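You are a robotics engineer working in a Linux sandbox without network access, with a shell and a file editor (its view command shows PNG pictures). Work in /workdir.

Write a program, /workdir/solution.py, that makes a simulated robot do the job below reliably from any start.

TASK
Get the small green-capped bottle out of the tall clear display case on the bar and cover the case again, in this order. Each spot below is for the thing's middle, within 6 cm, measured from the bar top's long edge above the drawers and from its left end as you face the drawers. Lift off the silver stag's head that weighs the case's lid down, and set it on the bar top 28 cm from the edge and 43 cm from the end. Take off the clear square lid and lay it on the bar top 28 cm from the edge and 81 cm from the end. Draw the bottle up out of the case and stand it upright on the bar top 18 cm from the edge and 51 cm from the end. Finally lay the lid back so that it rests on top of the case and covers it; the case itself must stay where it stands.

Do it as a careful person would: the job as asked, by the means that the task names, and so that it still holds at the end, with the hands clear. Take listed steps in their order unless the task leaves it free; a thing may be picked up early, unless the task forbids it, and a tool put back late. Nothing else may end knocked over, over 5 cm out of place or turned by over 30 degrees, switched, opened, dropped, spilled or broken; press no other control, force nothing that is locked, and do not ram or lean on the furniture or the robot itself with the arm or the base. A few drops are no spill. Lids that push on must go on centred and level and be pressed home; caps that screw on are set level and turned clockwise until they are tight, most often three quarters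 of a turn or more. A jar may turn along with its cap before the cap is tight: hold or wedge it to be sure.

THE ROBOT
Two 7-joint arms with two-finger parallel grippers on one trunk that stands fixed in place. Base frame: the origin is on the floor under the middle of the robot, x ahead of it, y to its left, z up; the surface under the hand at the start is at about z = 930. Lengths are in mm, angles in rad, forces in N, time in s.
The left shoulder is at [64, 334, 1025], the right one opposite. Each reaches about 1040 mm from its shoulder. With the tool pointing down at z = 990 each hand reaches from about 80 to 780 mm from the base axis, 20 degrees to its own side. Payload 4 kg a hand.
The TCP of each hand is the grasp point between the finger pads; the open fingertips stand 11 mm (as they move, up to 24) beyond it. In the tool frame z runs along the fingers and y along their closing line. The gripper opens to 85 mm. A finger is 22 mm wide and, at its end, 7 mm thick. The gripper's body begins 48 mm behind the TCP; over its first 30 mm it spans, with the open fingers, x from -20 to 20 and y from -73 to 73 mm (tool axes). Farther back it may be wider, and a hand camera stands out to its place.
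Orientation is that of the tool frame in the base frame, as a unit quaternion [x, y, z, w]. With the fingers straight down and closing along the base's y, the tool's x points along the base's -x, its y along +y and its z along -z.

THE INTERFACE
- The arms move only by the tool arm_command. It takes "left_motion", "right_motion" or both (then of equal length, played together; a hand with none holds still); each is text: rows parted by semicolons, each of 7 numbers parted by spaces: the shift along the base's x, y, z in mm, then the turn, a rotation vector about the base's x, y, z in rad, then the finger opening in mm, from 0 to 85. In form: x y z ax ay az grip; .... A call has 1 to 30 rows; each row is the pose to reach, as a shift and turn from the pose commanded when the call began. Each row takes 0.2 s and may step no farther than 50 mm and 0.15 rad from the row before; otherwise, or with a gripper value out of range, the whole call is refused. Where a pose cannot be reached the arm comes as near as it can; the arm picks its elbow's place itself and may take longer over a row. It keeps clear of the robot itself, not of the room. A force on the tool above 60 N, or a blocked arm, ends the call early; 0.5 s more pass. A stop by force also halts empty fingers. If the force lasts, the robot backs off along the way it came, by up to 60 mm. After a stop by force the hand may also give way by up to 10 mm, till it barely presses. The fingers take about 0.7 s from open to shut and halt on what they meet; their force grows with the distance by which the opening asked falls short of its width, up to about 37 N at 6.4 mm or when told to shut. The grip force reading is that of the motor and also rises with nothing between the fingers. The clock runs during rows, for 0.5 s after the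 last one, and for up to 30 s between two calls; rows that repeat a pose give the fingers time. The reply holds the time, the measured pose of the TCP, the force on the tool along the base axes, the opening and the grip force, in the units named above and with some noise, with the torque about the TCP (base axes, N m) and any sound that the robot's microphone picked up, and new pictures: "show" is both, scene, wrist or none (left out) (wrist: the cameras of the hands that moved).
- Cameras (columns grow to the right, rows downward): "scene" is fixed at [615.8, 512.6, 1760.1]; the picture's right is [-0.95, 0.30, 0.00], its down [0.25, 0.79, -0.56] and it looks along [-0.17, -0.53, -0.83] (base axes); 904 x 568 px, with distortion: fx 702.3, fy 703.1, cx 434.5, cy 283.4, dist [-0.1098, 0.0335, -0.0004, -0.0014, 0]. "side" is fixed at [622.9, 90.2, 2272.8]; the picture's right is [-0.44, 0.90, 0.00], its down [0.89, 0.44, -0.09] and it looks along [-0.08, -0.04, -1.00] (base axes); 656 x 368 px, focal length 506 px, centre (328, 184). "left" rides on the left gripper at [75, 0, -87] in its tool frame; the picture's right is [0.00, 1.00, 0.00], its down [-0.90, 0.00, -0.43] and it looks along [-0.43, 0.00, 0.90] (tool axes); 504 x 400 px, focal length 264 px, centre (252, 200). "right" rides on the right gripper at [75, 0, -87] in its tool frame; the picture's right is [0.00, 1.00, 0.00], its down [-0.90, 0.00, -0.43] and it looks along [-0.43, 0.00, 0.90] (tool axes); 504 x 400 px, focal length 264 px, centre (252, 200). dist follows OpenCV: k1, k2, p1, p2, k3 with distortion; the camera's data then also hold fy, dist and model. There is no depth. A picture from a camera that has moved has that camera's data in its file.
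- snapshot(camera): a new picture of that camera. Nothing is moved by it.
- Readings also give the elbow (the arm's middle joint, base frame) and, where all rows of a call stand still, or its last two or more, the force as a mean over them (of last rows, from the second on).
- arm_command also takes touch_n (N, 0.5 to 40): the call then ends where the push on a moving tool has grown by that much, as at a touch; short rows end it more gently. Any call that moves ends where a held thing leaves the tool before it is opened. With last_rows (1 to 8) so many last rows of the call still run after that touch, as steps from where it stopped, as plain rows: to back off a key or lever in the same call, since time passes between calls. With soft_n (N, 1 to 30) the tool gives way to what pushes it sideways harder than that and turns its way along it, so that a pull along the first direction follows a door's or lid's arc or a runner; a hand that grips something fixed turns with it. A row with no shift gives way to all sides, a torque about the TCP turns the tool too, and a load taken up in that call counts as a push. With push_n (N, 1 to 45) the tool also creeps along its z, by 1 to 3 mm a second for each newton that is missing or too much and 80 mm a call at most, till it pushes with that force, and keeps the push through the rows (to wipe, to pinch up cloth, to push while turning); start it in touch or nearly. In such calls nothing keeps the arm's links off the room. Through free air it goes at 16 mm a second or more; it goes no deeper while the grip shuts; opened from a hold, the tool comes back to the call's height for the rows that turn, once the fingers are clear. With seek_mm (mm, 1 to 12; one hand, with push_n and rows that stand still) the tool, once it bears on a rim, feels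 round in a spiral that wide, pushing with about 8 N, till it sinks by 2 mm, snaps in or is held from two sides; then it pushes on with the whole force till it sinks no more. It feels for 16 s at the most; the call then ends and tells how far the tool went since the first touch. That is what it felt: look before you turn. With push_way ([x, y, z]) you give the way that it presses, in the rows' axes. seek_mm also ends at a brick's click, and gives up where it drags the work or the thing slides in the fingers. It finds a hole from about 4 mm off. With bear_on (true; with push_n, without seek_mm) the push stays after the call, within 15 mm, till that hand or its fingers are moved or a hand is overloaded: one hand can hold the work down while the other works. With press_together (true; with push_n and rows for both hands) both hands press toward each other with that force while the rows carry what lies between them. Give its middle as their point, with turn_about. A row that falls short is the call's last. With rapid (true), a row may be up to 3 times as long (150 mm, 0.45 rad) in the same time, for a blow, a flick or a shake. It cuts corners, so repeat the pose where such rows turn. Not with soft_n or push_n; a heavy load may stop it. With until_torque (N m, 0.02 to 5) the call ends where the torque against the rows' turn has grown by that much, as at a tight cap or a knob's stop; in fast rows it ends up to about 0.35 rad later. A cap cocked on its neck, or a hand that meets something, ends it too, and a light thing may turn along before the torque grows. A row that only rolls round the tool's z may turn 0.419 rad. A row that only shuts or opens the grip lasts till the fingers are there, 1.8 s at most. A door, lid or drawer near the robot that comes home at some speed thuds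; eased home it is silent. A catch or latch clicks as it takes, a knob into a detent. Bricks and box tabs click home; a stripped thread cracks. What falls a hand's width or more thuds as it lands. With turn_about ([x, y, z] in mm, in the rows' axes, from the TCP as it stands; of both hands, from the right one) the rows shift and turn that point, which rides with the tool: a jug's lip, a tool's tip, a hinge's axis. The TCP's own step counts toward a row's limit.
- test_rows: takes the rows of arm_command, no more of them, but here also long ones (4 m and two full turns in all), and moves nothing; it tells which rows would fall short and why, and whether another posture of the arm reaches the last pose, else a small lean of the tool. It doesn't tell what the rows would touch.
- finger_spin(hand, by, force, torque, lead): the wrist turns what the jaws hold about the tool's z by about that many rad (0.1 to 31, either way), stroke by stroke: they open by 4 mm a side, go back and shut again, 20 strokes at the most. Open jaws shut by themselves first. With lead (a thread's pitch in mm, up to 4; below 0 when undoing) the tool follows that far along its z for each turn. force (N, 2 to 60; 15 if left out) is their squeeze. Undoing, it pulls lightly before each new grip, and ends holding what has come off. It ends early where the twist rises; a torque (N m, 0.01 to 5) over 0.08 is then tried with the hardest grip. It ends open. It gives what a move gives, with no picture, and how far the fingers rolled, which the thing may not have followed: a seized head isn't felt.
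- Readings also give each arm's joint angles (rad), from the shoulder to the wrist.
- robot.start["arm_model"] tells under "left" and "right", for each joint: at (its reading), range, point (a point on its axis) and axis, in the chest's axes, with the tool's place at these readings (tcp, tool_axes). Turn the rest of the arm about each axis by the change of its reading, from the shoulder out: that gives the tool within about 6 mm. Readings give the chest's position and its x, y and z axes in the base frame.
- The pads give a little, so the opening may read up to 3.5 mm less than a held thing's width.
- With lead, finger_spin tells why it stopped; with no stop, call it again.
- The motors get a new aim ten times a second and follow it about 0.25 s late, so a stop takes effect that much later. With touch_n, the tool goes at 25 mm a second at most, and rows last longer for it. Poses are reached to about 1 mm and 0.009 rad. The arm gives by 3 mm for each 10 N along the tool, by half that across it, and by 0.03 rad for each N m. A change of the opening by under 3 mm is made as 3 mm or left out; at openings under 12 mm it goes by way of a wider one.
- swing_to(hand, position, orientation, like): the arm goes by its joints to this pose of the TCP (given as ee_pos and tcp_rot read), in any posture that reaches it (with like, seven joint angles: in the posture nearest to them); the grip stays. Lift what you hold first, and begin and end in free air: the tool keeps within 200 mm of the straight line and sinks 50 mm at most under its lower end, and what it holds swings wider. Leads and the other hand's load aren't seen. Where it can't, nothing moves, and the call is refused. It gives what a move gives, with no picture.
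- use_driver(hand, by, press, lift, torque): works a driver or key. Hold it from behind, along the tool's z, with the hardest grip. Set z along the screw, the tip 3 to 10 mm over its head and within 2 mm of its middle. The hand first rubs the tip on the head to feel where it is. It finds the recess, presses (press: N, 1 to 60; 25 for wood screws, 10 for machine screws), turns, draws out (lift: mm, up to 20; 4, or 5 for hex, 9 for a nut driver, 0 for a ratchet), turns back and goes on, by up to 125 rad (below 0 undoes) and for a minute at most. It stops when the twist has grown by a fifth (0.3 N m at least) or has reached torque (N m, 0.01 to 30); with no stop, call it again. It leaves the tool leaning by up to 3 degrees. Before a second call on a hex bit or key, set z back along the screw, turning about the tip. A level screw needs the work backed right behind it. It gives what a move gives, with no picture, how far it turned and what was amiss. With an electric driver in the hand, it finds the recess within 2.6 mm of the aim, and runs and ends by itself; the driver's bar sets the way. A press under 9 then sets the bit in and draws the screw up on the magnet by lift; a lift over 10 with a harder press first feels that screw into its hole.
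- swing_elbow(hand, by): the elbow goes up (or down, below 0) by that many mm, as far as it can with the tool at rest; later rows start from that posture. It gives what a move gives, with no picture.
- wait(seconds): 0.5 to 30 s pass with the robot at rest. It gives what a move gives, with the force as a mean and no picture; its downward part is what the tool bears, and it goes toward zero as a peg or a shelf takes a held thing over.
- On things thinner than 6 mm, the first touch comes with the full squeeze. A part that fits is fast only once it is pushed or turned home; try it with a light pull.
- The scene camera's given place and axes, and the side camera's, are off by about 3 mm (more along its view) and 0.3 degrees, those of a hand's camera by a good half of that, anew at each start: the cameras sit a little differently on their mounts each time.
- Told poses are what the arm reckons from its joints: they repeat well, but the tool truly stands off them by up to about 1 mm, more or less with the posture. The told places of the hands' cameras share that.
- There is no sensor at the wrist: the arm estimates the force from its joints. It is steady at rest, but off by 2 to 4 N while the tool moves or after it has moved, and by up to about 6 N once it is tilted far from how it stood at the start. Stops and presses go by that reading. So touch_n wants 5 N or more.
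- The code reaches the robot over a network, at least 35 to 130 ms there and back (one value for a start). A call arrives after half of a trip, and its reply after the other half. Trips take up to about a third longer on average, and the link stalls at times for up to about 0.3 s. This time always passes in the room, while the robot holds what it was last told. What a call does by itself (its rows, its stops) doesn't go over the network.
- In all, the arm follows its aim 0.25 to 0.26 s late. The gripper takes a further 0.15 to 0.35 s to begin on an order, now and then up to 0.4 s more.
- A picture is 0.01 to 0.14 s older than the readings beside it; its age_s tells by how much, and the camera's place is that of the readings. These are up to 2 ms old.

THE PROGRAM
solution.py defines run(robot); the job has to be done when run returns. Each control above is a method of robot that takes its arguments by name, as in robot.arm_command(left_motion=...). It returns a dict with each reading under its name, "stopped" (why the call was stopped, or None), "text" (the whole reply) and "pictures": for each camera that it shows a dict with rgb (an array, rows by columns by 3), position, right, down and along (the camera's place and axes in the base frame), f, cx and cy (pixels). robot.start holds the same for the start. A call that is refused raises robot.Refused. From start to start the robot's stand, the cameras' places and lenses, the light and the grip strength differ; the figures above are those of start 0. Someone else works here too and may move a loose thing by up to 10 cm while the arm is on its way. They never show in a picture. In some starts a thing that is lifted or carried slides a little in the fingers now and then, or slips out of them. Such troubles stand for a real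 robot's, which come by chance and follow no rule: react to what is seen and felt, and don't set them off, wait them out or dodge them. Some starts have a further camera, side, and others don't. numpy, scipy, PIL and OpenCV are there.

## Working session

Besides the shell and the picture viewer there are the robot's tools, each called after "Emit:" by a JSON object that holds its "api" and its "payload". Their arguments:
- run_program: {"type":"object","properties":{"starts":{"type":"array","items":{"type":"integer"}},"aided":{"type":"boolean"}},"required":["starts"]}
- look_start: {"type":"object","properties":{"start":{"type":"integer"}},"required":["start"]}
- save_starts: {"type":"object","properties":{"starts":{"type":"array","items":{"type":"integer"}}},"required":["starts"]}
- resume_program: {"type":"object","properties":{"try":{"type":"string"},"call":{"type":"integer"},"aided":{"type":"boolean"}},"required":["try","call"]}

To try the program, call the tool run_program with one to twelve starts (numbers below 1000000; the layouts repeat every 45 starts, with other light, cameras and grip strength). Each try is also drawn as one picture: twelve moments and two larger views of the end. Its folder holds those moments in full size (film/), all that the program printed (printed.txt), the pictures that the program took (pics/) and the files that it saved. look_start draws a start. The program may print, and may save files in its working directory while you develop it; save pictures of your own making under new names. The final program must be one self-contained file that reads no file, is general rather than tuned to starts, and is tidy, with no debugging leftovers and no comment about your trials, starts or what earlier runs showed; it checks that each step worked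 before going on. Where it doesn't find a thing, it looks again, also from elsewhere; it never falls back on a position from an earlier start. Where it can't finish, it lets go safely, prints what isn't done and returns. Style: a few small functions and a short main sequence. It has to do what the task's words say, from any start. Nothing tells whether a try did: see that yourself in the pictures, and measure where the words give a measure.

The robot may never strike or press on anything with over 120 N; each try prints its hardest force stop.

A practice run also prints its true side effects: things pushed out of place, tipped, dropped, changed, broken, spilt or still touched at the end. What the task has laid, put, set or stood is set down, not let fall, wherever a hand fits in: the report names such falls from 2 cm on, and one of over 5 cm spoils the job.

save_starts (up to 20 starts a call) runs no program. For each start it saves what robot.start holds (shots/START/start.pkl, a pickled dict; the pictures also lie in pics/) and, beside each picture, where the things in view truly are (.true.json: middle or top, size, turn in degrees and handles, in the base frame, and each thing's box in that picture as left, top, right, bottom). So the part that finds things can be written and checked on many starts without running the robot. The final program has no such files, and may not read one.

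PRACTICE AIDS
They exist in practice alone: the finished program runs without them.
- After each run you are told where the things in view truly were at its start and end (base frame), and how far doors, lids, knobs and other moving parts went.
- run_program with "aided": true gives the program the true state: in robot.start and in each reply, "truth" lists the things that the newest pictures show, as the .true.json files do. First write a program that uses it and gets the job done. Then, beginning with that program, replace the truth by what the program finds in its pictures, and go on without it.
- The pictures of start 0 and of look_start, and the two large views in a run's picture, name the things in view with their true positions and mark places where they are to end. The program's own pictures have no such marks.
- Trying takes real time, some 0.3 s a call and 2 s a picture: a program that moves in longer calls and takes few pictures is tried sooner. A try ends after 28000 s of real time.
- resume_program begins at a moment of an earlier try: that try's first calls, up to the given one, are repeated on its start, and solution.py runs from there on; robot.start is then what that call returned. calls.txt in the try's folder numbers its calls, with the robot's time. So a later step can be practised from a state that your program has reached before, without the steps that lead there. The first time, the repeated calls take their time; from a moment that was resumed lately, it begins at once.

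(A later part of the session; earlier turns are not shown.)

View /workdir/v/a.png

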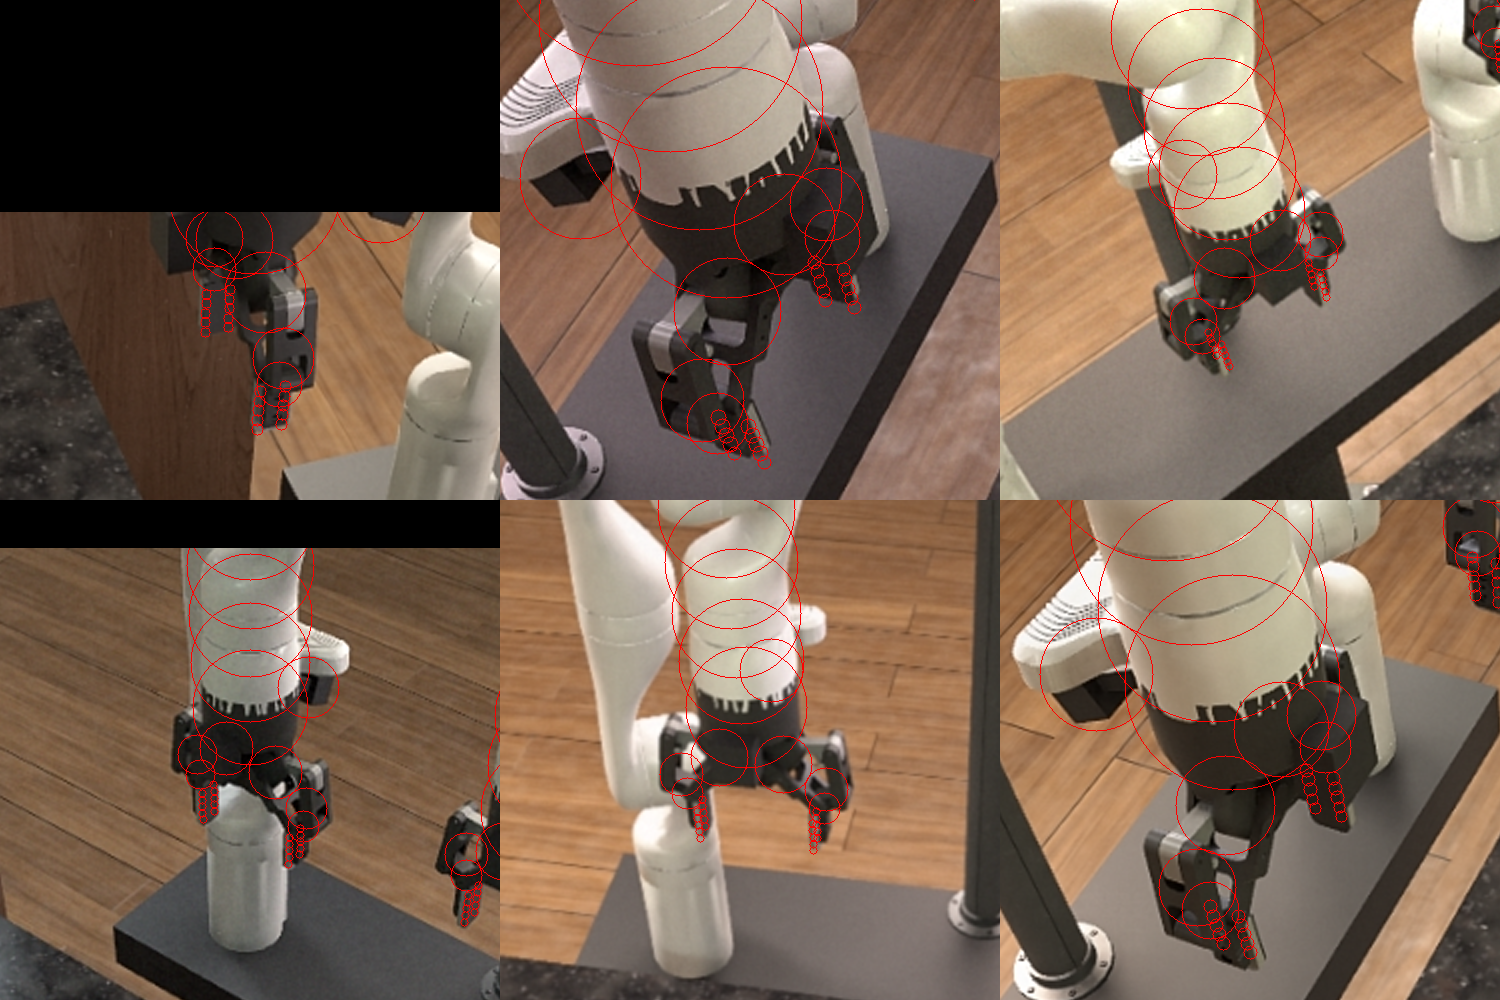

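```bash
cd /workdir && cat > dev/core.py <<'E'
"""Get the green-capped bottle out of the display case and cover the case again.

Things are found by matching their outlines in the hand cameras' pictures. Each step is the same
loop: find the thing, choose a grip that is clear and in reach, carry it, set it down by touch and
look at the result. Lengths are in mm and angles in degrees; poses are 4 x 4 matrices.
"""
from dataclasses import dataclass
from itertools import product

import cv2
import numpy as np
from scipy.spatial import cKDTree
from scipy.spatial.transform import Rotation

TOP = 930.0                                   # height of the bar top
PLINTH, RIM, LID_SEAT, LID_TOP = 28.0, 140.0, 137.0, 143.0    # heights in the case
STAG_SPOT, LID_SPOT, BOTTLE_SPOT = (280, 430), (280, 810), (180, 510)    # from the edge, from the end
HOVER, ABOVE = 50.0, 15.0                     # distance before a grip, height before a set-down
UP = np.array([0.0, 0.0, 1.0])
FLIP = np.diag([1.0, -1.0, -1.0, 1.0])


class Mishap(Exception):
    """A part of a step went wrong; the step can be tried again."""


class Unfinished(Exception):
    """The job cannot go on."""


# ---------------------------------------------------------------- geometry

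def pose(position=(0, 0, 0), yaw=0.0, pitch=0.0, roll=0.0):
    matrix = np.eye(4)
    matrix[:3, :3] = Rotation.from_euler('xyz', [roll, pitch, yaw], degrees=True).as_matrix()
    matrix[:3, 3] = position
    return matrix


def tool(position, heading, lean, bank=0.0):
    """Fingers that point down and lean forward along the heading, with the camera in front."""
    return pose(position, heading, -lean, bank) @ FLIP


def raised(matrix, by):
    return pose(by * UP) @ matrix


def backed(matrix, by):
    return matrix @ pose(-by * UP)


def yaw_of(matrix):
    return np.degrees(np.arctan2(matrix[1, 0], matrix[0, 0]))


def wrap(angle, period=360.0):
    return (angle + period / 2) % period - period / 2


def apart(a, b):
    return np.linalg.norm((a - b)[:2, 3])


def placed(matrix, balls):
    """Balls (rows of x, y, z, radius) moved by a pose."""
    return np.c_[balls[:, :3] @ matrix[:3, :3].T + matrix[:3, 3], balls[:, 3]]


def bottom(balls):
    return (balls[:, 2] - balls[:, 3]).min()


def fingertip(opening):
    """How far the fingertips stand beyond the TCP."""
    return np.sqrt(57.15 ** 2 - (opening / 2 - 4.9) ** 2) - 31.5


def gripper(opening):
    """The hand and wrist as balls in the tool frame."""
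    tip, half = fingertip(opening), opening / 2
    side = [(x, half + 3.5, tip - z, 3.5) for x in (-7.5, 0, 7.5) for z in (3.5, 10, 17, 24)]
    side += [(0, half + 10, tip - 32, 13), (0, half + 15, tip - 48, 18), (0, 0.4 * half + 38, -68, 22),
             (0, 15, -72, 26), (55, 25, -150, 30)]
    middle = [(75, 0, -97, 25), (0, 0, -112, 44)] + [(0, 0, -z, 52) for z in range(150, 320, 40)]
    return np.vstack([side, np.multiply(side, (1, -1, 1, 1)), middle])


# ---------------------------------------------------------------- the things

def polygon(half, z, sides=4, each=12):
    """A level outline, as rows of: point, outward normal, 1 if brighter inside or 0 if either way."""
    turn = np.repeat(np.arange(sides) * 2 * np.pi / sides, each)
    along = np.tile(np.linspace(-0.9, 0.9, each), sides) * half * (each > 1)
    c, s, one = np.cos(turn), np.sin(turn), np.ones(len(turn))
    return np.c_[half * c - along * s, half * s + along * c, z * one, c, s, 0 * one, one]


def beads(rods, spacing=3.5):
    """Along rods (end, end, radius, radius, brighter): rows of x, y, z, radius, direction, brighter."""
    rows = []
    for a, b, ra, rb, brighter in rods:
        way, length = np.subtract(b, a), np.linalg.norm(np.subtract(b, a))
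        for t in np.arange(spacing / 2, length, spacing) / length:
            rows.append(np.r_[a + t * way, ra + t * (rb - ra), way / length, brighter])
    return np.array(rows)


def silhouette(rods, rest):
    """The outline of rods that lie in this pose, seen from above."""
    rows = beads(rods)
    across = np.cross(rows[:, 4:7] @ rest[:3, :3].T, UP)
    length = np.linalg.norm(across, axis=1, keepdims=True)
    centres, across = placed(rest, rows[:, :4])[:, :3], across / np.maximum(length, 0.01)
    sides = [np.c_[centres + rows[:, 3:4] * n, n, rows[:, 7]][length[:, 0] > 0.4] for n in (across, -across)]
    return np.vstack(sides)


def resting(balls, down):
    """The pose in which a body lies on a level surface with this direction of it downward."""
    matrix = np.eye(4)
    matrix[:3, :3] = Rotation.align_vectors([-UP], [down])[0].as_matrix()
    return raised(matrix, -bottom(placed(matrix, balls)))


def walls(half, heights, radius):
    return np.vstack([np.c_[polygon(half, z, each=16)[:, :3], np.full(64, radius)] for z in heights])


def brightness(rgb):
    return 4 * np.log(np.float32(rgb).mean(2) + 10)


def greenness(rgb):
    red, green, blue = np.moveaxis(np.log(np.float32(rgb) + 10), -1, 0)
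    return 8 * (green - np.maximum(red, blue)) + 3 * (green - blue)


def warmth(rgb):
    """High on the dark bar top, low on the wooden floor and the wall around it."""
    red, _, blue = np.moveaxis(np.log(np.float32(rgb) + 10), -1, 0)
    return 2 * blue - 4 * red


@dataclass
class Look:
    """One way that a thing can lie, and how it then shows in a picture."""
    outline: np.ndarray
    period: float                 # it looks the same after this turn
    enough: float                 # the least score that counts as seen
    tint: object = brightness
    rest: np.ndarray = pose()


@dataclass
class Grip:
    tcp: np.ndarray               # in the thing's frame
    opening: float
    width: float


@dataclass
class Thing:
    name: str
    balls: np.ndarray
    looks: list                   # the first is the upright one
    grips: list                   # the best first
    home: float                   # the height at which it rests on or in the case
    hands: tuple
    view: float = 25.0            # the lean from which it is best seen
    at: np.ndarray = None


def grip(fingers, opening, width):
    return Grip(backed(fingers, fingertip(width)), opening, width)


def make_stag():
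    """The stopper points along +y and the snout along -y; it stands on its ears."""
    half = [((10, 3.5, 6), (25, 9, 3), 3.0, 2.4, 1)]
    for beam, tine in (([(6, 2.5, 21), (12, 7, 28.5), (19.3, 12.4, 35.3), (28.5, 17, 43), (32, 15, 53)], (12, 15, 45)),
                       ([(6, 0, 21), (12.5, -3, 29.5), (18.8, -8.2, 35.5), (28.5, -12.8, 43), (32, -10.5, 53)], (12, -11, 45))):
        half += [(a, b, 1.8, 1.7, 1) for a, b in [*zip(beam, beam[1:]), (beam[2], tine)]]
    rods = half + [(np.multiply(a, (-1, 1, 1)), np.multiply(b, (-1, 1, 1)), *more) for a, b, *more in half]
    rods += [((0, 9.5, 8.7), (0, 33, 8), 7.8, 7.0, 0), ((0, -10, 9.5), (0, -30, 9), 6.7, 4.3, 1),
             ((0, -7, 9.3), (0, 6, 9.3), 9.0, 9.0, 1), ((-4, 0, 12), (4, 0, 12), 9.0, 9.0, 1)]
    balls = beads(rods)[:, :4]
    looks = [Look(silhouette(rods, pose()), 360, 0.35)]
    grips = [grip(tool((0, 13.5, 9.7), -90, 62), 28, 16)]
    return Thing("stag's head", balls, looks, grips, LID_TOP, ('left', 'right'), 55.0)


def make_lid():
    balls = np.vstack([walls(half, [3.0], 3.0) for half in (34, 22, 10)])
    looks = [Look(np.vstack([polygon(37, 6), polygon(31.5, 2, each=4)]), 90, 0.55)]
    grips = [grip(tool((0, 0, 0), side, 0) @ FLIP @ tool((6, 0, 11 * np.sin(np.radians(lean)) - 5), 0, lean), 85, 74)
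             for lean in (25, 37) for side in (0, 90, 180, 270)]
    return Thing('lid', balls, looks, grips, LID_SEAT, ('right', 'left'))


def make_bottle():
    balls = np.array([(0, 0, z, 20.0) for z in range(20, 70, 8)] + [(0, 0, 80, 8), (0, 0, 87, 10)]
                     + [(*p[:2], 4, 4) for p in polygon(16, 0, 12, 1)])
    looks = [Look(polygon(10.3, 96.5, 24, 1), 0, 0.7, greenness)]
    grips = [grip(pose(yaw=side) @ tool((6, 0, 86.5), 0, lean), 32, 21)
             for lean in (25, 33) for side in (0, -45, 45, -90, 90)]
    return Thing('bottle', balls, looks, grips, PLINTH, ('left', 'right'))


CASE_BALLS = walls(34.5, np.arange(RIM - 1.5, 0, -5), 1.5)
COVERED_CASE = Look(np.vstack([polygon(37, LID_TOP), polygon(32.7, PLINTH)]), 90, 0.45)
CASE_FLOOR = Look(polygon(32.7, PLINTH), 90, 0.55)
BAR_CORNER = Look(np.array([row for t in range(10, 200, 6) for row in
                            ((t, 0, 0, 0, 1, 0, 1), (0, -t, 0, -1, 0, 0, 1))], float), 30, 0.5, warmth)


# ---------------------------------------------------------------- pictures

def project(pic, points):
    """The columns and rows at which points show."""
    axes = np.float32([pic['right'], pic['down'], pic['along']])
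    x, y, z = np.moveaxis((points - np.float32(pic['position'])) @ axes.T, -1, 0)
    x, y = x / np.maximum(z, 1), y / np.maximum(z, 1)
    if 'dist' in pic:
        k1, k2, p1, p2, k3 = pic['dist']
        r = x * x + y * y
        gain = 1 + r * (k1 + r * (k2 + r * k3))
        x, y = x * gain + 2 * p1 * x * y + p2 * (r + 2 * x * x), y * gain + 2 * p2 * x * y + p1 * (r + 2 * y * y)
    return np.float32(pic['cx'] + pic['f'] * x), np.float32(pic['cy'] + pic.get('fy', pic['f']) * y)


def contrast(pic, image, outline, places, gap):
    """How clearly the image steps across the outline at each place (x, y, z, yaw), up to 1."""
    c, s = np.cos(np.radians(places[:, 3:])), np.sin(np.radians(places[:, 3:]))
    values = []
    for side in (-gap, gap):
        x, y, z = np.float32(outline[:, :3] + side * outline[:, 3:6]).T
        points = np.dstack([c * x - s * y, s * x + c * y, z + 0 * c]) + places[:, None, :3]
        values.append(cv2.remap(image, *project(pic, points), cv2.INTER_LINEAR, borderValue=np.nan))
    step = np.nan_to_num(np.tanh(values[0] - values[1]))
    return np.where(outline[:, 6] > 0, step, 1.5 * step * step - 0.25).mean(1)


def grid(*axes):
    return np.float32(np.stack(np.meshgrid(*axes), -1).reshape(-1, len(axes)))


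def match(pic, look, guess, reach, swing=180.0, shun=None):
    """The best score and pose of a look within reach and swing of a guess, away from the pose to shun."""
    image, outline = look.tint(pic['rgb']), look.outline
    scale = pic['f'] / np.linalg.norm(pic['position'] - guess[:3, 3] - outline[:, 2].mean() * UP)
    step = max(3.0, 3.0 / scale)
    per_mm = np.degrees(1 / np.hypot(outline[:, 0], outline[:, 1]).max()) * (look.period > 0)
    swing = min(swing, look.period / 2)
    shifts = np.linspace(-reach, reach, 1 + 2 * int(reach / step + 0.5))
    yaws = np.linspace(-swing, swing, 1 + 2 * int(np.ceil(swing / max(1.5 * step * per_mm, 0.1))))
    places = grid(shifts, shifts, [0], yaws) + np.float32([*guess[:3, 3], yaw_of(guess)])
    if shun is not None:
        places = places[np.hypot(*(places[:, :2] - shun[:2, 3]).T) > 45]
    around = np.unique(grid([-1, 0, 1], [-1, 0, 1], [0], [-per_mm, 0, per_mm]), axis=0)
    for keep in (40, 15, 6, 3, 1, 1, 1, 1):
        if not len(places):
            return 0.0, guess
        gap = max(0.8 * step, 1.3 / scale)
        soft = cv2.GaussianBlur(image, (0, 0), 0.45 * gap * scale)
        parts = np.array_split(places, len(places) // 1000 + 1)
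        scores = np.concatenate([contrast(pic, soft, outline, part, gap) for part in parts])
        best = places[np.argsort(-scores)[:keep]]
        step *= 0.6
        places = np.unique((best[:, None] + np.float32(step) * around).reshape(-1, 4), axis=0)
    return float(scores.max()), pose(best[0, :3], best[0, 3])


def sight(pic, guesses, reach, swing=180.0, shun=None):
    """The pose and look that fit best among the guesses (look, pose), or None if none is seen."""
    fits = [(*match(pic, look, at, reach, swing, shun if at[2, 3] == TOP else None), look) for look, at in guesses]
    score, at, look = max(fits, key=lambda fit: fit[0] - fit[2].enough)
    return (at, look) if score >= look.enough else None


# ---------------------------------------------------------------- the hands

class Hand:
    def __init__(self, robot, name):
        self.robot, self.name, self.reply = robot, name, robot.start
        self.side = 1 if name == 'left' else -1
        self.rest = tool((400, 340 * self.side, 1190), 0, 25)
        self.aim, self.opening, self.holding = self.at, 85.0, None

    @property
    def at(self):
        matrix = pose(self.reply[self.name + '_ee_pos'])
        matrix[:3, :3] = Rotation.from_quat(self.reply[self.name + '_tcp_rot']).as_matrix()
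        return matrix

    @property
    def width(self):
        return float(self.reply[self.name + '_grip_width'])

    def picture(self):
        return self.robot.snapshot(camera=self.name)['pictures'][self.name]

    def numbers(self, matrix):
        """Position, heading, lean and bank, with the heading on the side to which this wrist can roll."""
        bank, pitch, heading = Rotation.from_matrix((matrix @ FLIP)[:3, :3]).as_euler('xyz', degrees=True)
        return np.r_[matrix[:3, 3], wrap(heading + 35 * self.side) - 35 * self.side, -pitch, bank]

    def divide(self, way, mm, degrees=6.0):
        """The poses after the first along a way, in steps of at most this size."""
        poses, ends = [], [self.numbers(matrix) for matrix in way]
        for a, b in zip(ends, ends[1:]):
            heading, lean, bank = np.abs(b - a)[3:]
            count = int(max(np.linalg.norm((b - a)[:3]) / mm, np.hypot(heading + bank, lean) / degrees)) + 1
            poses += [tool(n[:3], *n[3:]) for n in np.linspace(a, b, count + 1)[1:]]
        return poses

    def rows(self, poses):
        turns = Rotation.from_matrix([(p @ self.aim.T)[:3, :3] * 0 + p[:3, :3] @ self.aim[:3, :3].T for p in poses]).as_rotvec()
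        rows = [np.r_[(p - self.aim)[:3, 3], turn, self.opening] for p, turn in zip(poses, turns)]
        return {self.name + '_motion': '; '.join(' '.join('%.4f' % v for v in row) for row in rows)}

    def reaches(self, way):
        try:
            return 'fall short' not in self.robot.test_rows(**self.rows(self.divide([self.aim, *way], 300, 40)))['text']
        except self.robot.Refused:
            return False

    def play(self, poses, **options):
        """Runs the poses; True if a touch ended them."""
        for first in range(0, len(poses), 16):
            part = poses[first:first + 16]
            self.reply = self.robot.arm_command(**self.rows(part), **options)
            stopped, short = self.reply['stopped'], np.linalg.norm((self.at - part[-1])[:3, 3]) > 6
            self.aim = self.at if stopped or short or 'out of reach' in self.reply['text'] else part[-1].copy()
            self.aim[:3, 3] += 0.4 * (self.at - self.aim)[:3, 3]
            if self.holding and (self.width < self.holding - 5 or 'left the tool' in (stopped or '')):
                self.holding = None
                raise Mishap('it slipped out of the fingers')
            if stopped and options and 'changed by' in stopped:
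                return True
            if stopped or short:
                raise Mishap(stopped or 'the arm fell short')
        return False

    def go(self, *way):
        self.play(self.divide([self.aim, *way], 25 if self.holding else 40))

    def feel(self, goal, step=1.0, force=6.0):
        return self.play(self.divide([self.aim, goal], step), touch_n=force)

    def fingers(self, opening):
        self.opening = float(np.clip(opening, 0, 85))
        self.play([self.aim] * 3)


# ---------------------------------------------------------------- the job

class Job:
    def __init__(self, robot):
        self.robot = robot
        self.hands = {name: Hand(robot, name) for name in ('left', 'right')}
        self.stag, self.lid, self.bottle = make_stag(), make_lid(), make_bottle()
        self.corner = self.case = None

    # -- clear ways

    def obstacles(self, without=None):
        balls = [placed(thing.at, thing.balls) for thing in (self.stag, self.lid, self.bottle)
                 if thing.at is not None and thing is not without]
        return np.vstack(balls + [[(0, 0, 0, 0)] if self.case is None else placed(self.case, CASE_BALLS)])

    @staticmethod
    def gap(poses, body, obstacles):
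        """The least distance between a body at any of these poses and the obstacles."""
        balls = np.vstack([placed(matrix, body) for matrix in poses])
        distances, nearest = cKDTree(obstacles[:, :3]).query(balls[:, :3], k=[1, 2, 3][:len(obstacles)])
        return (distances - obstacles[nearest, 3] - balls[:, 3:]).min()

    def route(self, hand, start, goal, body, obstacles, lift=0.0):
        """The lowest clear way up, across and down to the goal, or None."""
        if self.gap([goal], body, obstacles) < 2 or bottom(placed(goal, body)) < TOP + 8:
            return None
        if not lift and self.gap(hand.divide([start, goal], 10), body, obstacles) > 15:
            return [goal]
        for height in np.arange(max(start[2, 3] + lift, goal[2, 3]), TOP + 340, 8):
            up, over = raised(start, height - start[2, 3]), raised(goal, height - goal[2, 3])
            across = hand.divide([up, over], 10)
            if self.gap(across, body, obstacles) > 10 and min(bottom(placed(p, body)) for p in across) > TOP + 8:
                return [up, over, goal] if self.gap(hand.divide([over, goal], 6), body, obstacles) > 2 else None
        return None

    def travel(self, hand, *goals):
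        """Takes the empty hand to the first of the goals that it can get to."""
        for goal in goals:
            way = self.route(hand, hand.aim, goal, gripper(hand.opening), self.obstacles())
            if way and hand.reaches(way):
                hand.go(*way)
                return True
        return False

    def park(self, hand):
        if apart(hand.aim, hand.rest) > 20 and not self.travel(hand, hand.rest, raised(hand.rest, -40)):
            hand.go(backed(hand.aim, HOVER))
            self.travel(hand, hand.rest)

    def take_hand(self, name):
        for other in self.hands.values():
            if other.name != name:
                self.park(other)
        return self.hands[name]

    # -- finding

    def view(self, hand, point, distance, lean=25.0, turn=0.0):
        """A picture of the point from about this distance, or None if the hand cannot get there."""
        goals = [tool(point, -hand.side * heading, lean + more) @ pose((0.43 * far - 75, 0, 87 - 0.9 * far))
                 for far, more, heading in product((distance, distance + 70), (0, 15), (turn, turn + 45, turn - 45))]
        goals = [backed(tool(point, *hand.numbers(g)[3:]), 0) @ np.linalg.inv(np.linalg.inv(tool(point, *hand.numbers(g)[3:])) @ g) for g in goals]
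        goals = [g @ pose((0, 0, 0)) for g in goals]
        return hand.picture() if self.travel(hand, *goals) else None
E
echo
```

```text
(no output)
```

```bash
cd /workdir && wc dev/*.py && cat dev/core.py
```

```text
  420  2560 18693 dev/core.py
   10    33   575 dev/crop.py
   26   108  1756 dev/ev1.py
   63   231  3721 dev/fitstag.py
   27    79  1306 dev/kin.py
   59   387  3049 dev/lib.py
   43   290  3033 dev/lib2.py
   48   311  3329 dev/lib3.py
   54   383  3968 dev/lib4.py
   19    61  1115 dev/ov.py
   20    58  1011 dev/prof.py
   20    46  1081 dev/rect.py
    9    29   450 dev/rel.py
   19    24   693 dev/t1.py
   47    83  1741 dev/t2.py
   65   141  2841 dev/t3.py
   22    49   988 dev/t4.py
   18    41   806 dev/t5.py
  109   502  6397 dev/t6.py
   10    24   300 dev/t7.py
  119   503  6599 dev/t8.py
   71   192  3321 dev/t9.py
   34    79  1946 dev/tri.py
   94   688  4237 dev/vision.py
 1426  6902 72956 total
"""Get the green-capped bottle out of the display case and cover the case again.

Things are found by matching their outlines in the hand cameras' pictures. Each step is the same
loop: find the thing, choose a grip that is clear and in reach, carry it, set it down by touch and
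look at the result. Lengths are in mm and angles in degrees; poses are 4 x 4 matrices.
"""
from dataclasses import dataclass
from itertools import product

import cv2
import numpy as np
from scipy.spatial import cKDTree
from scipy.spatial.transform import Rotation

TOP = 930.0                                   # height of the bar top
PLINTH, RIM, LID_SEAT, LID_TOP = 28.0, 140.0, 137.0, 143.0    # heights in the case
STAG_SPOT, LID_SPOT, BOTTLE_SPOT = (280, 430), (280, 810), (180, 510)    # from the edge, from the end
HOVER, ABOVE = 50.0, 15.0                     # distance before a grip, height before a set-down
UP = np.array([0.0, 0.0, 1.0])
FLIP = np.diag([1.0, -1.0, -1.0, 1.0])


class Mishap(Exception):
    """A part of a step went wrong; the step can be tried again."""


class Unfinished(Exception):
    """The job cannot go on."""


# ---------------------------------------------------------------- geometry

def pose(position=(0, 0, 0), yaw=0.0, pitch=0.0, roll=0.0):
    matrix = np.eye(4)
    matrix[:3, :3] = Rotation.from_euler('xyz', [roll, pitch, yaw], degrees=True).as_matrix()
    matrix[:3, 3] = position
    return matrix


def tool(position, heading, lean, bank=0.0):
    """Fingers that point down and lean forward along the heading, with the camera in front."""
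    return pose(position, heading, -lean, bank) @ FLIP


def raised(matrix, by):
    return pose(by * UP) @ matrix


def backed(matrix, by):
    return matrix @ pose(-by * UP)


def yaw_of(matrix):
    return np.degrees(np.arctan2(matrix[1, 0], matrix[0, 0]))


def wrap(angle, period=360.0):
    return (angle + period / 2) % period - period / 2


def apart(a, b):
    return np.linalg.norm((a - b)[:2, 3])


def placed(matrix, balls):
    """Balls (rows of x, y, z, radius) moved by a pose."""
    return np.c_[balls[:, :3] @ matrix[:3, :3].T + matrix[:3, 3], balls[:, 3]]


def bottom(balls):
    return (balls[:, 2] - balls[:, 3]).min()


def fingertip(opening):
    """How far the fingertips stand beyond the TCP."""
    return np.sqrt(57.15 ** 2 - (opening / 2 - 4.9) ** 2) - 31.5


def gripper(opening):
    """The hand and wrist as balls in the tool frame."""
    tip, half = fingertip(opening), opening / 2
    side = [(x, half + 3.5, tip - z, 3.5) for x in (-7.5, 0, 7.5) for z in (3.5, 10, 17, 24)]
    side += [(0, half + 10, tip - 32, 13), (0, half + 15, tip - 48, 18), (0, 0.4 * half + 38, -68, 22),
             (0, 15, -72, 26), (55, 25, -150, 30)]
    middle = [(75, 0, -97, 25), (0, 0, -112, 44)] + [(0, 0, -z, 52) for z in range(150, 320, 40)]
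    return np.vstack([side, np.multiply(side, (1, -1, 1, 1)), middle])


# ---------------------------------------------------------------- the things

def polygon(half, z, sides=4, each=12):
    """A level outline, as rows of: point, outward normal, 1 if brighter inside or 0 if either way."""
    turn = np.repeat(np.arange(sides) * 2 * np.pi / sides, each)
    along = np.tile(np.linspace(-0.9, 0.9, each), sides) * half * (each > 1)
    c, s, one = np.cos(turn), np.sin(turn), np.ones(len(turn))
    return np.c_[half * c - along * s, half * s + along * c, z * one, c, s, 0 * one, one]


def beads(rods, spacing=3.5):
    """Along rods (end, end, radius, radius, brighter): rows of x, y, z, radius, direction, brighter."""
    rows = []
    for a, b, ra, rb, brighter in rods:
        way, length = np.subtract(b, a), np.linalg.norm(np.subtract(b, a))
        for t in np.arange(spacing / 2, length, spacing) / length:
            rows.append(np.r_[a + t * way, ra + t * (rb - ra), way / length, brighter])
    return np.array(rows)


def silhouette(rods, rest):
    """The outline of rods that lie in this pose, seen from above."""
    rows = beads(rods)
    across = np.cross(rows[:, 4:7] @ rest[:3, :3].T, UP)
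    length = np.linalg.norm(across, axis=1, keepdims=True)
    centres, across = placed(rest, rows[:, :4])[:, :3], across / np.maximum(length, 0.01)
    sides = [np.c_[centres + rows[:, 3:4] * n, n, rows[:, 7]][length[:, 0] > 0.4] for n in (across, -across)]
    return np.vstack(sides)


def resting(balls, down):
    """The pose in which a body lies on a level surface with this direction of it downward."""
    matrix = np.eye(4)
    matrix[:3, :3] = Rotation.align_vectors([-UP], [down])[0].as_matrix()
    return raised(matrix, -bottom(placed(matrix, balls)))


def walls(half, heights, radius):
    return np.vstack([np.c_[polygon(half, z, each=16)[:, :3], np.full(64, radius)] for z in heights])


def brightness(rgb):
    return 4 * np.log(np.float32(rgb).mean(2) + 10)


def greenness(rgb):
    red, green, blue = np.moveaxis(np.log(np.float32(rgb) + 10), -1, 0)
    return 8 * (green - np.maximum(red, blue)) + 3 * (green - blue)


def warmth(rgb):
    """High on the dark bar top, low on the wooden floor and the wall around it."""
    red, _, blue = np.moveaxis(np.log(np.float32(rgb) + 10), -1, 0)
    return 2 * blue - 4 * red


@dataclass
class Look:
    """One way that a thing can lie, and how it then shows in a picture."""
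    outline: np.ndarray
    period: float                 # it looks the same after this turn
    enough: float                 # the least score that counts as seen
    tint: object = brightness
    rest: np.ndarray = pose()


@dataclass
class Grip:
    tcp: np.ndarray               # in the thing's frame
    opening: float
    width: float


@dataclass
class Thing:
    name: str
    balls: np.ndarray
    looks: list                   # the first is the upright one
    grips: list                   # the best first
    home: float                   # the height at which it rests on or in the case
    hands: tuple
    view: float = 25.0            # the lean from which it is best seen
    at: np.ndarray = None


def grip(fingers, opening, width):
    return Grip(backed(fingers, fingertip(width)), opening, width)


def make_stag():
    """The stopper points along +y and the snout along -y; it stands on its ears."""
    half = [((10, 3.5, 6), (25, 9, 3), 3.0, 2.4, 1)]
    for beam, tine in (([(6, 2.5, 21), (12, 7, 28.5), (19.3, 12.4, 35.3), (28.5, 17, 43), (32, 15, 53)], (12, 15, 45)),
                       ([(6, 0, 21), (12.5, -3, 29.5), (18.8, -8.2, 35.5), (28.5, -12.8, 43), (32, -10.5, 53)], (12, -11, 45))):
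        half += [(a, b, 1.8, 1.7, 1) for a, b in [*zip(beam, beam[1:]), (beam[2], tine)]]
    rods = half + [(np.multiply(a, (-1, 1, 1)), np.multiply(b, (-1, 1, 1)), *more) for a, b, *more in half]
    rods += [((0, 9.5, 8.7), (0, 33, 8), 7.8, 7.0, 0), ((0, -10, 9.5), (0, -30, 9), 6.7, 4.3, 1),
             ((0, -7, 9.3), (0, 6, 9.3), 9.0, 9.0, 1), ((-4, 0, 12), (4, 0, 12), 9.0, 9.0, 1)]
    balls = beads(rods)[:, :4]
    looks = [Look(silhouette(rods, pose()), 360, 0.35)]
    grips = [grip(tool((0, 13.5, 9.7), -90, 62), 28, 16)]
    return Thing("stag's head", balls, looks, grips, LID_TOP, ('left', 'right'), 55.0)


def make_lid():
    balls = np.vstack([walls(half, [3.0], 3.0) for half in (34, 22, 10)])
    looks = [Look(np.vstack([polygon(37, 6), polygon(31.5, 2, each=4)]), 90, 0.55)]
    grips = [grip(tool((0, 0, 0), side, 0) @ FLIP @ tool((6, 0, 11 * np.sin(np.radians(lean)) - 5), 0, lean), 85, 74)
             for lean in (25, 37) for side in (0, 90, 180, 270)]
    return Thing('lid', balls, looks, grips, LID_SEAT, ('right', 'left'))


def make_bottle():
    balls = np.array([(0, 0, z, 20.0) for z in range(20, 70, 8)] + [(0, 0, 80, 8), (0, 0, 87, 10)]
                     + [(*p[:2], 4, 4) for p in polygon(16, 0, 12, 1)])
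    looks = [Look(polygon(10.3, 96.5, 24, 1), 0, 0.7, greenness)]
    grips = [grip(pose(yaw=side) @ tool((6, 0, 86.5), 0, lean), 32, 21)
             for lean in (25, 33) for side in (0, -45, 45, -90, 90)]
    return Thing('bottle', balls, looks, grips, PLINTH, ('left', 'right'))


CASE_BALLS = walls(34.5, np.arange(RIM - 1.5, 0, -5), 1.5)
COVERED_CASE = Look(np.vstack([polygon(37, LID_TOP), polygon(32.7, PLINTH)]), 90, 0.45)
CASE_FLOOR = Look(polygon(32.7, PLINTH), 90, 0.55)
BAR_CORNER = Look(np.array([row for t in range(10, 200, 6) for row in
                            ((t, 0, 0, 0, 1, 0, 1), (0, -t, 0, -1, 0, 0, 1))], float), 30, 0.5, warmth)


# ---------------------------------------------------------------- pictures

def project(pic, points):
    """The columns and rows at which points show."""
    axes = np.float32([pic['right'], pic['down'], pic['along']])
    x, y, z = np.moveaxis((points - np.float32(pic['position'])) @ axes.T, -1, 0)
    x, y = x / np.maximum(z, 1), y / np.maximum(z, 1)
    if 'dist' in pic:
        k1, k2, p1, p2, k3 = pic['dist']
        r = x * x + y * y
        gain = 1 + r * (k1 + r * (k2 + r * k3))
        x, y = x * gain + 2 * p1 * x * y + p2 * (r + 2 * x * x), y * gain + 2 * p2 * x * y + p1 * (r + 2 * y * y)
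    return np.float32(pic['cx'] + pic['f'] * x), np.float32(pic['cy'] + pic.get('fy', pic['f']) * y)


def contrast(pic, image, outline, places, gap):
    """How clearly the image steps across the outline at each place (x, y, z, yaw), up to 1."""
    c, s = np.cos(np.radians(places[:, 3:])), np.sin(np.radians(places[:, 3:]))
    values = []
    for side in (-gap, gap):
        x, y, z = np.float32(outline[:, :3] + side * outline[:, 3:6]).T
        points = np.dstack([c * x - s * y, s * x + c * y, z + 0 * c]) + places[:, None, :3]
        values.append(cv2.remap(image, *project(pic, points), cv2.INTER_LINEAR, borderValue=np.nan))
    step = np.nan_to_num(np.tanh(values[0] - values[1]))
    return np.where(outline[:, 6] > 0, step, 1.5 * step * step - 0.25).mean(1)


def grid(*axes):
    return np.float32(np.stack(np.meshgrid(*axes), -1).reshape(-1, len(axes)))


def match(pic, look, guess, reach, swing=180.0, shun=None):
    """The best score and pose of a look within reach and swing of a guess, away from the pose to shun."""
    image, outline = look.tint(pic['rgb']), look.outline
    scale = pic['f'] / np.linalg.norm(pic['position'] - guess[:3, 3] - outline[:, 2].mean() * UP)
    step = max(3.0, 3.0 / scale)
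    per_mm = np.degrees(1 / np.hypot(outline[:, 0], outline[:, 1]).max()) * (look.period > 0)
    swing = min(swing, look.period / 2)
    shifts = np.linspace(-reach, reach, 1 + 2 * int(reach / step + 0.5))
    yaws = np.linspace(-swing, swing, 1 + 2 * int(np.ceil(swing / max(1.5 * step * per_mm, 0.1))))
    places = grid(shifts, shifts, [0], yaws) + np.float32([*guess[:3, 3], yaw_of(guess)])
    if shun is not None:
        places = places[np.hypot(*(places[:, :2] - shun[:2, 3]).T) > 45]
    around = np.unique(grid([-1, 0, 1], [-1, 0, 1], [0], [-per_mm, 0, per_mm]), axis=0)
    for keep in (40, 15, 6, 3, 1, 1, 1, 1):
        if not len(places):
            return 0.0, guess
        gap = max(0.8 * step, 1.3 / scale)
        soft = cv2.GaussianBlur(image, (0, 0), 0.45 * gap * scale)
        parts = np.array_split(places, len(places) // 1000 + 1)
        scores = np.concatenate([contrast(pic, soft, outline, part, gap) for part in parts])
        best = places[np.argsort(-scores)[:keep]]
        step *= 0.6
        places = np.unique((best[:, None] + np.float32(step) * around).reshape(-1, 4), axis=0)
    return float(scores.max()), pose(best[0, :3], best[0, 3])


def sight(pic, guesses, reach, swing=180.0, shun=None):
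    """The pose and look that fit best among the guesses (look, pose), or None if none is seen."""
    fits = [(*match(pic, look, at, reach, swing, shun if at[2, 3] == TOP else None), look) for look, at in guesses]
    score, at, look = max(fits, key=lambda fit: fit[0] - fit[2].enough)
    return (at, look) if score >= look.enough else None


# ---------------------------------------------------------------- the hands

class Hand:
    def __init__(self, robot, name):
        self.robot, self.name, self.reply = robot, name, robot.start
        self.side = 1 if name == 'left' else -1
        self.rest = tool((400, 340 * self.side, 1190), 0, 25)
        self.aim, self.opening, self.holding = self.at, 85.0, None

    @property
    def at(self):
        matrix = pose(self.reply[self.name + '_ee_pos'])
        matrix[:3, :3] = Rotation.from_quat(self.reply[self.name + '_tcp_rot']).as_matrix()
        return matrix

    @property
    def width(self):
        return float(self.reply[self.name + '_grip_width'])

    def picture(self):
        return self.robot.snapshot(camera=self.name)['pictures'][self.name]

    def numbers(self, matrix):
        """Position, heading, lean and bank, with the heading on the side to which this wrist can roll."""
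        bank, pitch, heading = Rotation.from_matrix((matrix @ FLIP)[:3, :3]).as_euler('xyz', degrees=True)
        return np.r_[matrix[:3, 3], wrap(heading + 35 * self.side) - 35 * self.side, -pitch, bank]

    def divide(self, way, mm, degrees=6.0):
        """The poses after the first along a way, in steps of at most this size."""
        poses, ends = [], [self.numbers(matrix) for matrix in way]
        for a, b in zip(ends, ends[1:]):
            heading, lean, bank = np.abs(b - a)[3:]
            count = int(max(np.linalg.norm((b - a)[:3]) / mm, np.hypot(heading + bank, lean) / degrees)) + 1
            poses += [tool(n[:3], *n[3:]) for n in np.linspace(a, b, count + 1)[1:]]
        return poses

    def rows(self, poses):
        turns = Rotation.from_matrix([(p @ self.aim.T)[:3, :3] * 0 + p[:3, :3] @ self.aim[:3, :3].T for p in poses]).as_rotvec()
        rows = [np.r_[(p - self.aim)[:3, 3], turn, self.opening] for p, turn in zip(poses, turns)]
        return {self.name + '_motion': '; '.join(' '.join('%.4f' % v for v in row) for row in rows)}

    def reaches(self, way):
        try:
            return 'fall short' not in self.robot.test_rows(**self.rows(self.divide([self.aim, *way], 300, 40)))['text']
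        except self.robot.Refused:
            return False

    def play(self, poses, **options):
        """Runs the poses; True if a touch ended them."""
        for first in range(0, len(poses), 16):
            part = poses[first:first + 16]
            self.reply = self.robot.arm_command(**self.rows(part), **options)
            stopped, short = self.reply['stopped'], np.linalg.norm((self.at - part[-1])[:3, 3]) > 6
            self.aim = self.at if stopped or short or 'out of reach' in self.reply['text'] else part[-1].copy()
            self.aim[:3, 3] += 0.4 * (self.at - self.aim)[:3, 3]
            if self.holding and (self.width < self.holding - 5 or 'left the tool' in (stopped or '')):
                self.holding = None
                raise Mishap('it slipped out of the fingers')
            if stopped and options and 'changed by' in stopped:
                return True
            if stopped or short:
                raise Mishap(stopped or 'the arm fell short')
        return False

    def go(self, *way):
        self.play(self.divide([self.aim, *way], 25 if self.holding else 40))

    def feel(self, goal, step=1.0, force=6.0):
        return self.play(self.divide([self.aim, goal], step), touch_n=force)

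    def fingers(self, opening):
        self.opening = float(np.clip(opening, 0, 85))
        self.play([self.aim] * 3)


# ---------------------------------------------------------------- the job

class Job:
    def __init__(self, robot):
        self.robot = robot
        self.hands = {name: Hand(robot, name) for name in ('left', 'right')}
        self.stag, self.lid, self.bottle = make_stag(), make_lid(), make_bottle()
        self.corner = self.case = None

    # -- clear ways

    def obstacles(self, without=None):
        balls = [placed(thing.at, thing.balls) for thing in (self.stag, self.lid, self.bottle)
                 if thing.at is not None and thing is not without]
        return np.vstack(balls + [[(0, 0, 0, 0)] if self.case is None else placed(self.case, CASE_BALLS)])

    @staticmethod
    def gap(poses, body, obstacles):
        """The least distance between a body at any of these poses and the obstacles."""
        balls = np.vstack([placed(matrix, body) for matrix in poses])
        distances, nearest = cKDTree(obstacles[:, :3]).query(balls[:, :3], k=[1, 2, 3][:len(obstacles)])
        return (distances - obstacles[nearest, 3] - balls[:, 3:]).min()

    def route(self, hand, start, goal, body, obstacles, lift=0.0):
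        """The lowest clear way up, across and down to the goal, or None."""
        if self.gap([goal], body, obstacles) < 2 or bottom(placed(goal, body)) < TOP + 8:
            return None
        if not lift and self.gap(hand.divide([start, goal], 10), body, obstacles) > 15:
            return [goal]
        for height in np.arange(max(start[2, 3] + lift, goal[2, 3]), TOP + 340, 8):
            up, over = raised(start, height - start[2, 3]), raised(goal, height - goal[2, 3])
            across = hand.divide([up, over], 10)
            if self.gap(across, body, obstacles) > 10 and min(bottom(placed(p, body)) for p in across) > TOP + 8:
                return [up, over, goal] if self.gap(hand.divide([over, goal], 6), body, obstacles) > 2 else None
        return None

    def travel(self, hand, *goals):
        """Takes the empty hand to the first of the goals that it can get to."""
        for goal in goals:
            way = self.route(hand, hand.aim, goal, gripper(hand.opening), self.obstacles())
            if way and hand.reaches(way):
                hand.go(*way)
                return True
        return False

    def park(self, hand):
        if apart(hand.aim, hand.rest) > 20 and not self.travel(hand, hand.rest, raised(hand.rest, -40)):
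            hand.go(backed(hand.aim, HOVER))
            self.travel(hand, hand.rest)

    def take_hand(self, name):
        for other in self.hands.values():
            if other.name != name:
                self.park(other)
        return self.hands[name]

    # -- finding

    def view(self, hand, point, distance, lean=25.0, turn=0.0):
        """A picture of the point from about this distance, or None if the hand cannot get there."""
        goals = [tool(point, -hand.side * heading, lean + more) @ pose((0.43 * far - 75, 0, 87 - 0.9 * far))
                 for far, more, heading in product((distance, distance + 70), (0, 15), (turn, turn + 45, turn - 45))]
        goals = [backed(tool(point, *hand.numbers(g)[3:]), 0) @ np.linalg.inv(np.linalg.inv(tool(point, *hand.numbers(g)[3:])) @ g) for g in goals]
        goals = [g @ pose((0, 0, 0)) for g in goals]
        return hand.picture() if self.travel(hand, *goals) else None
```

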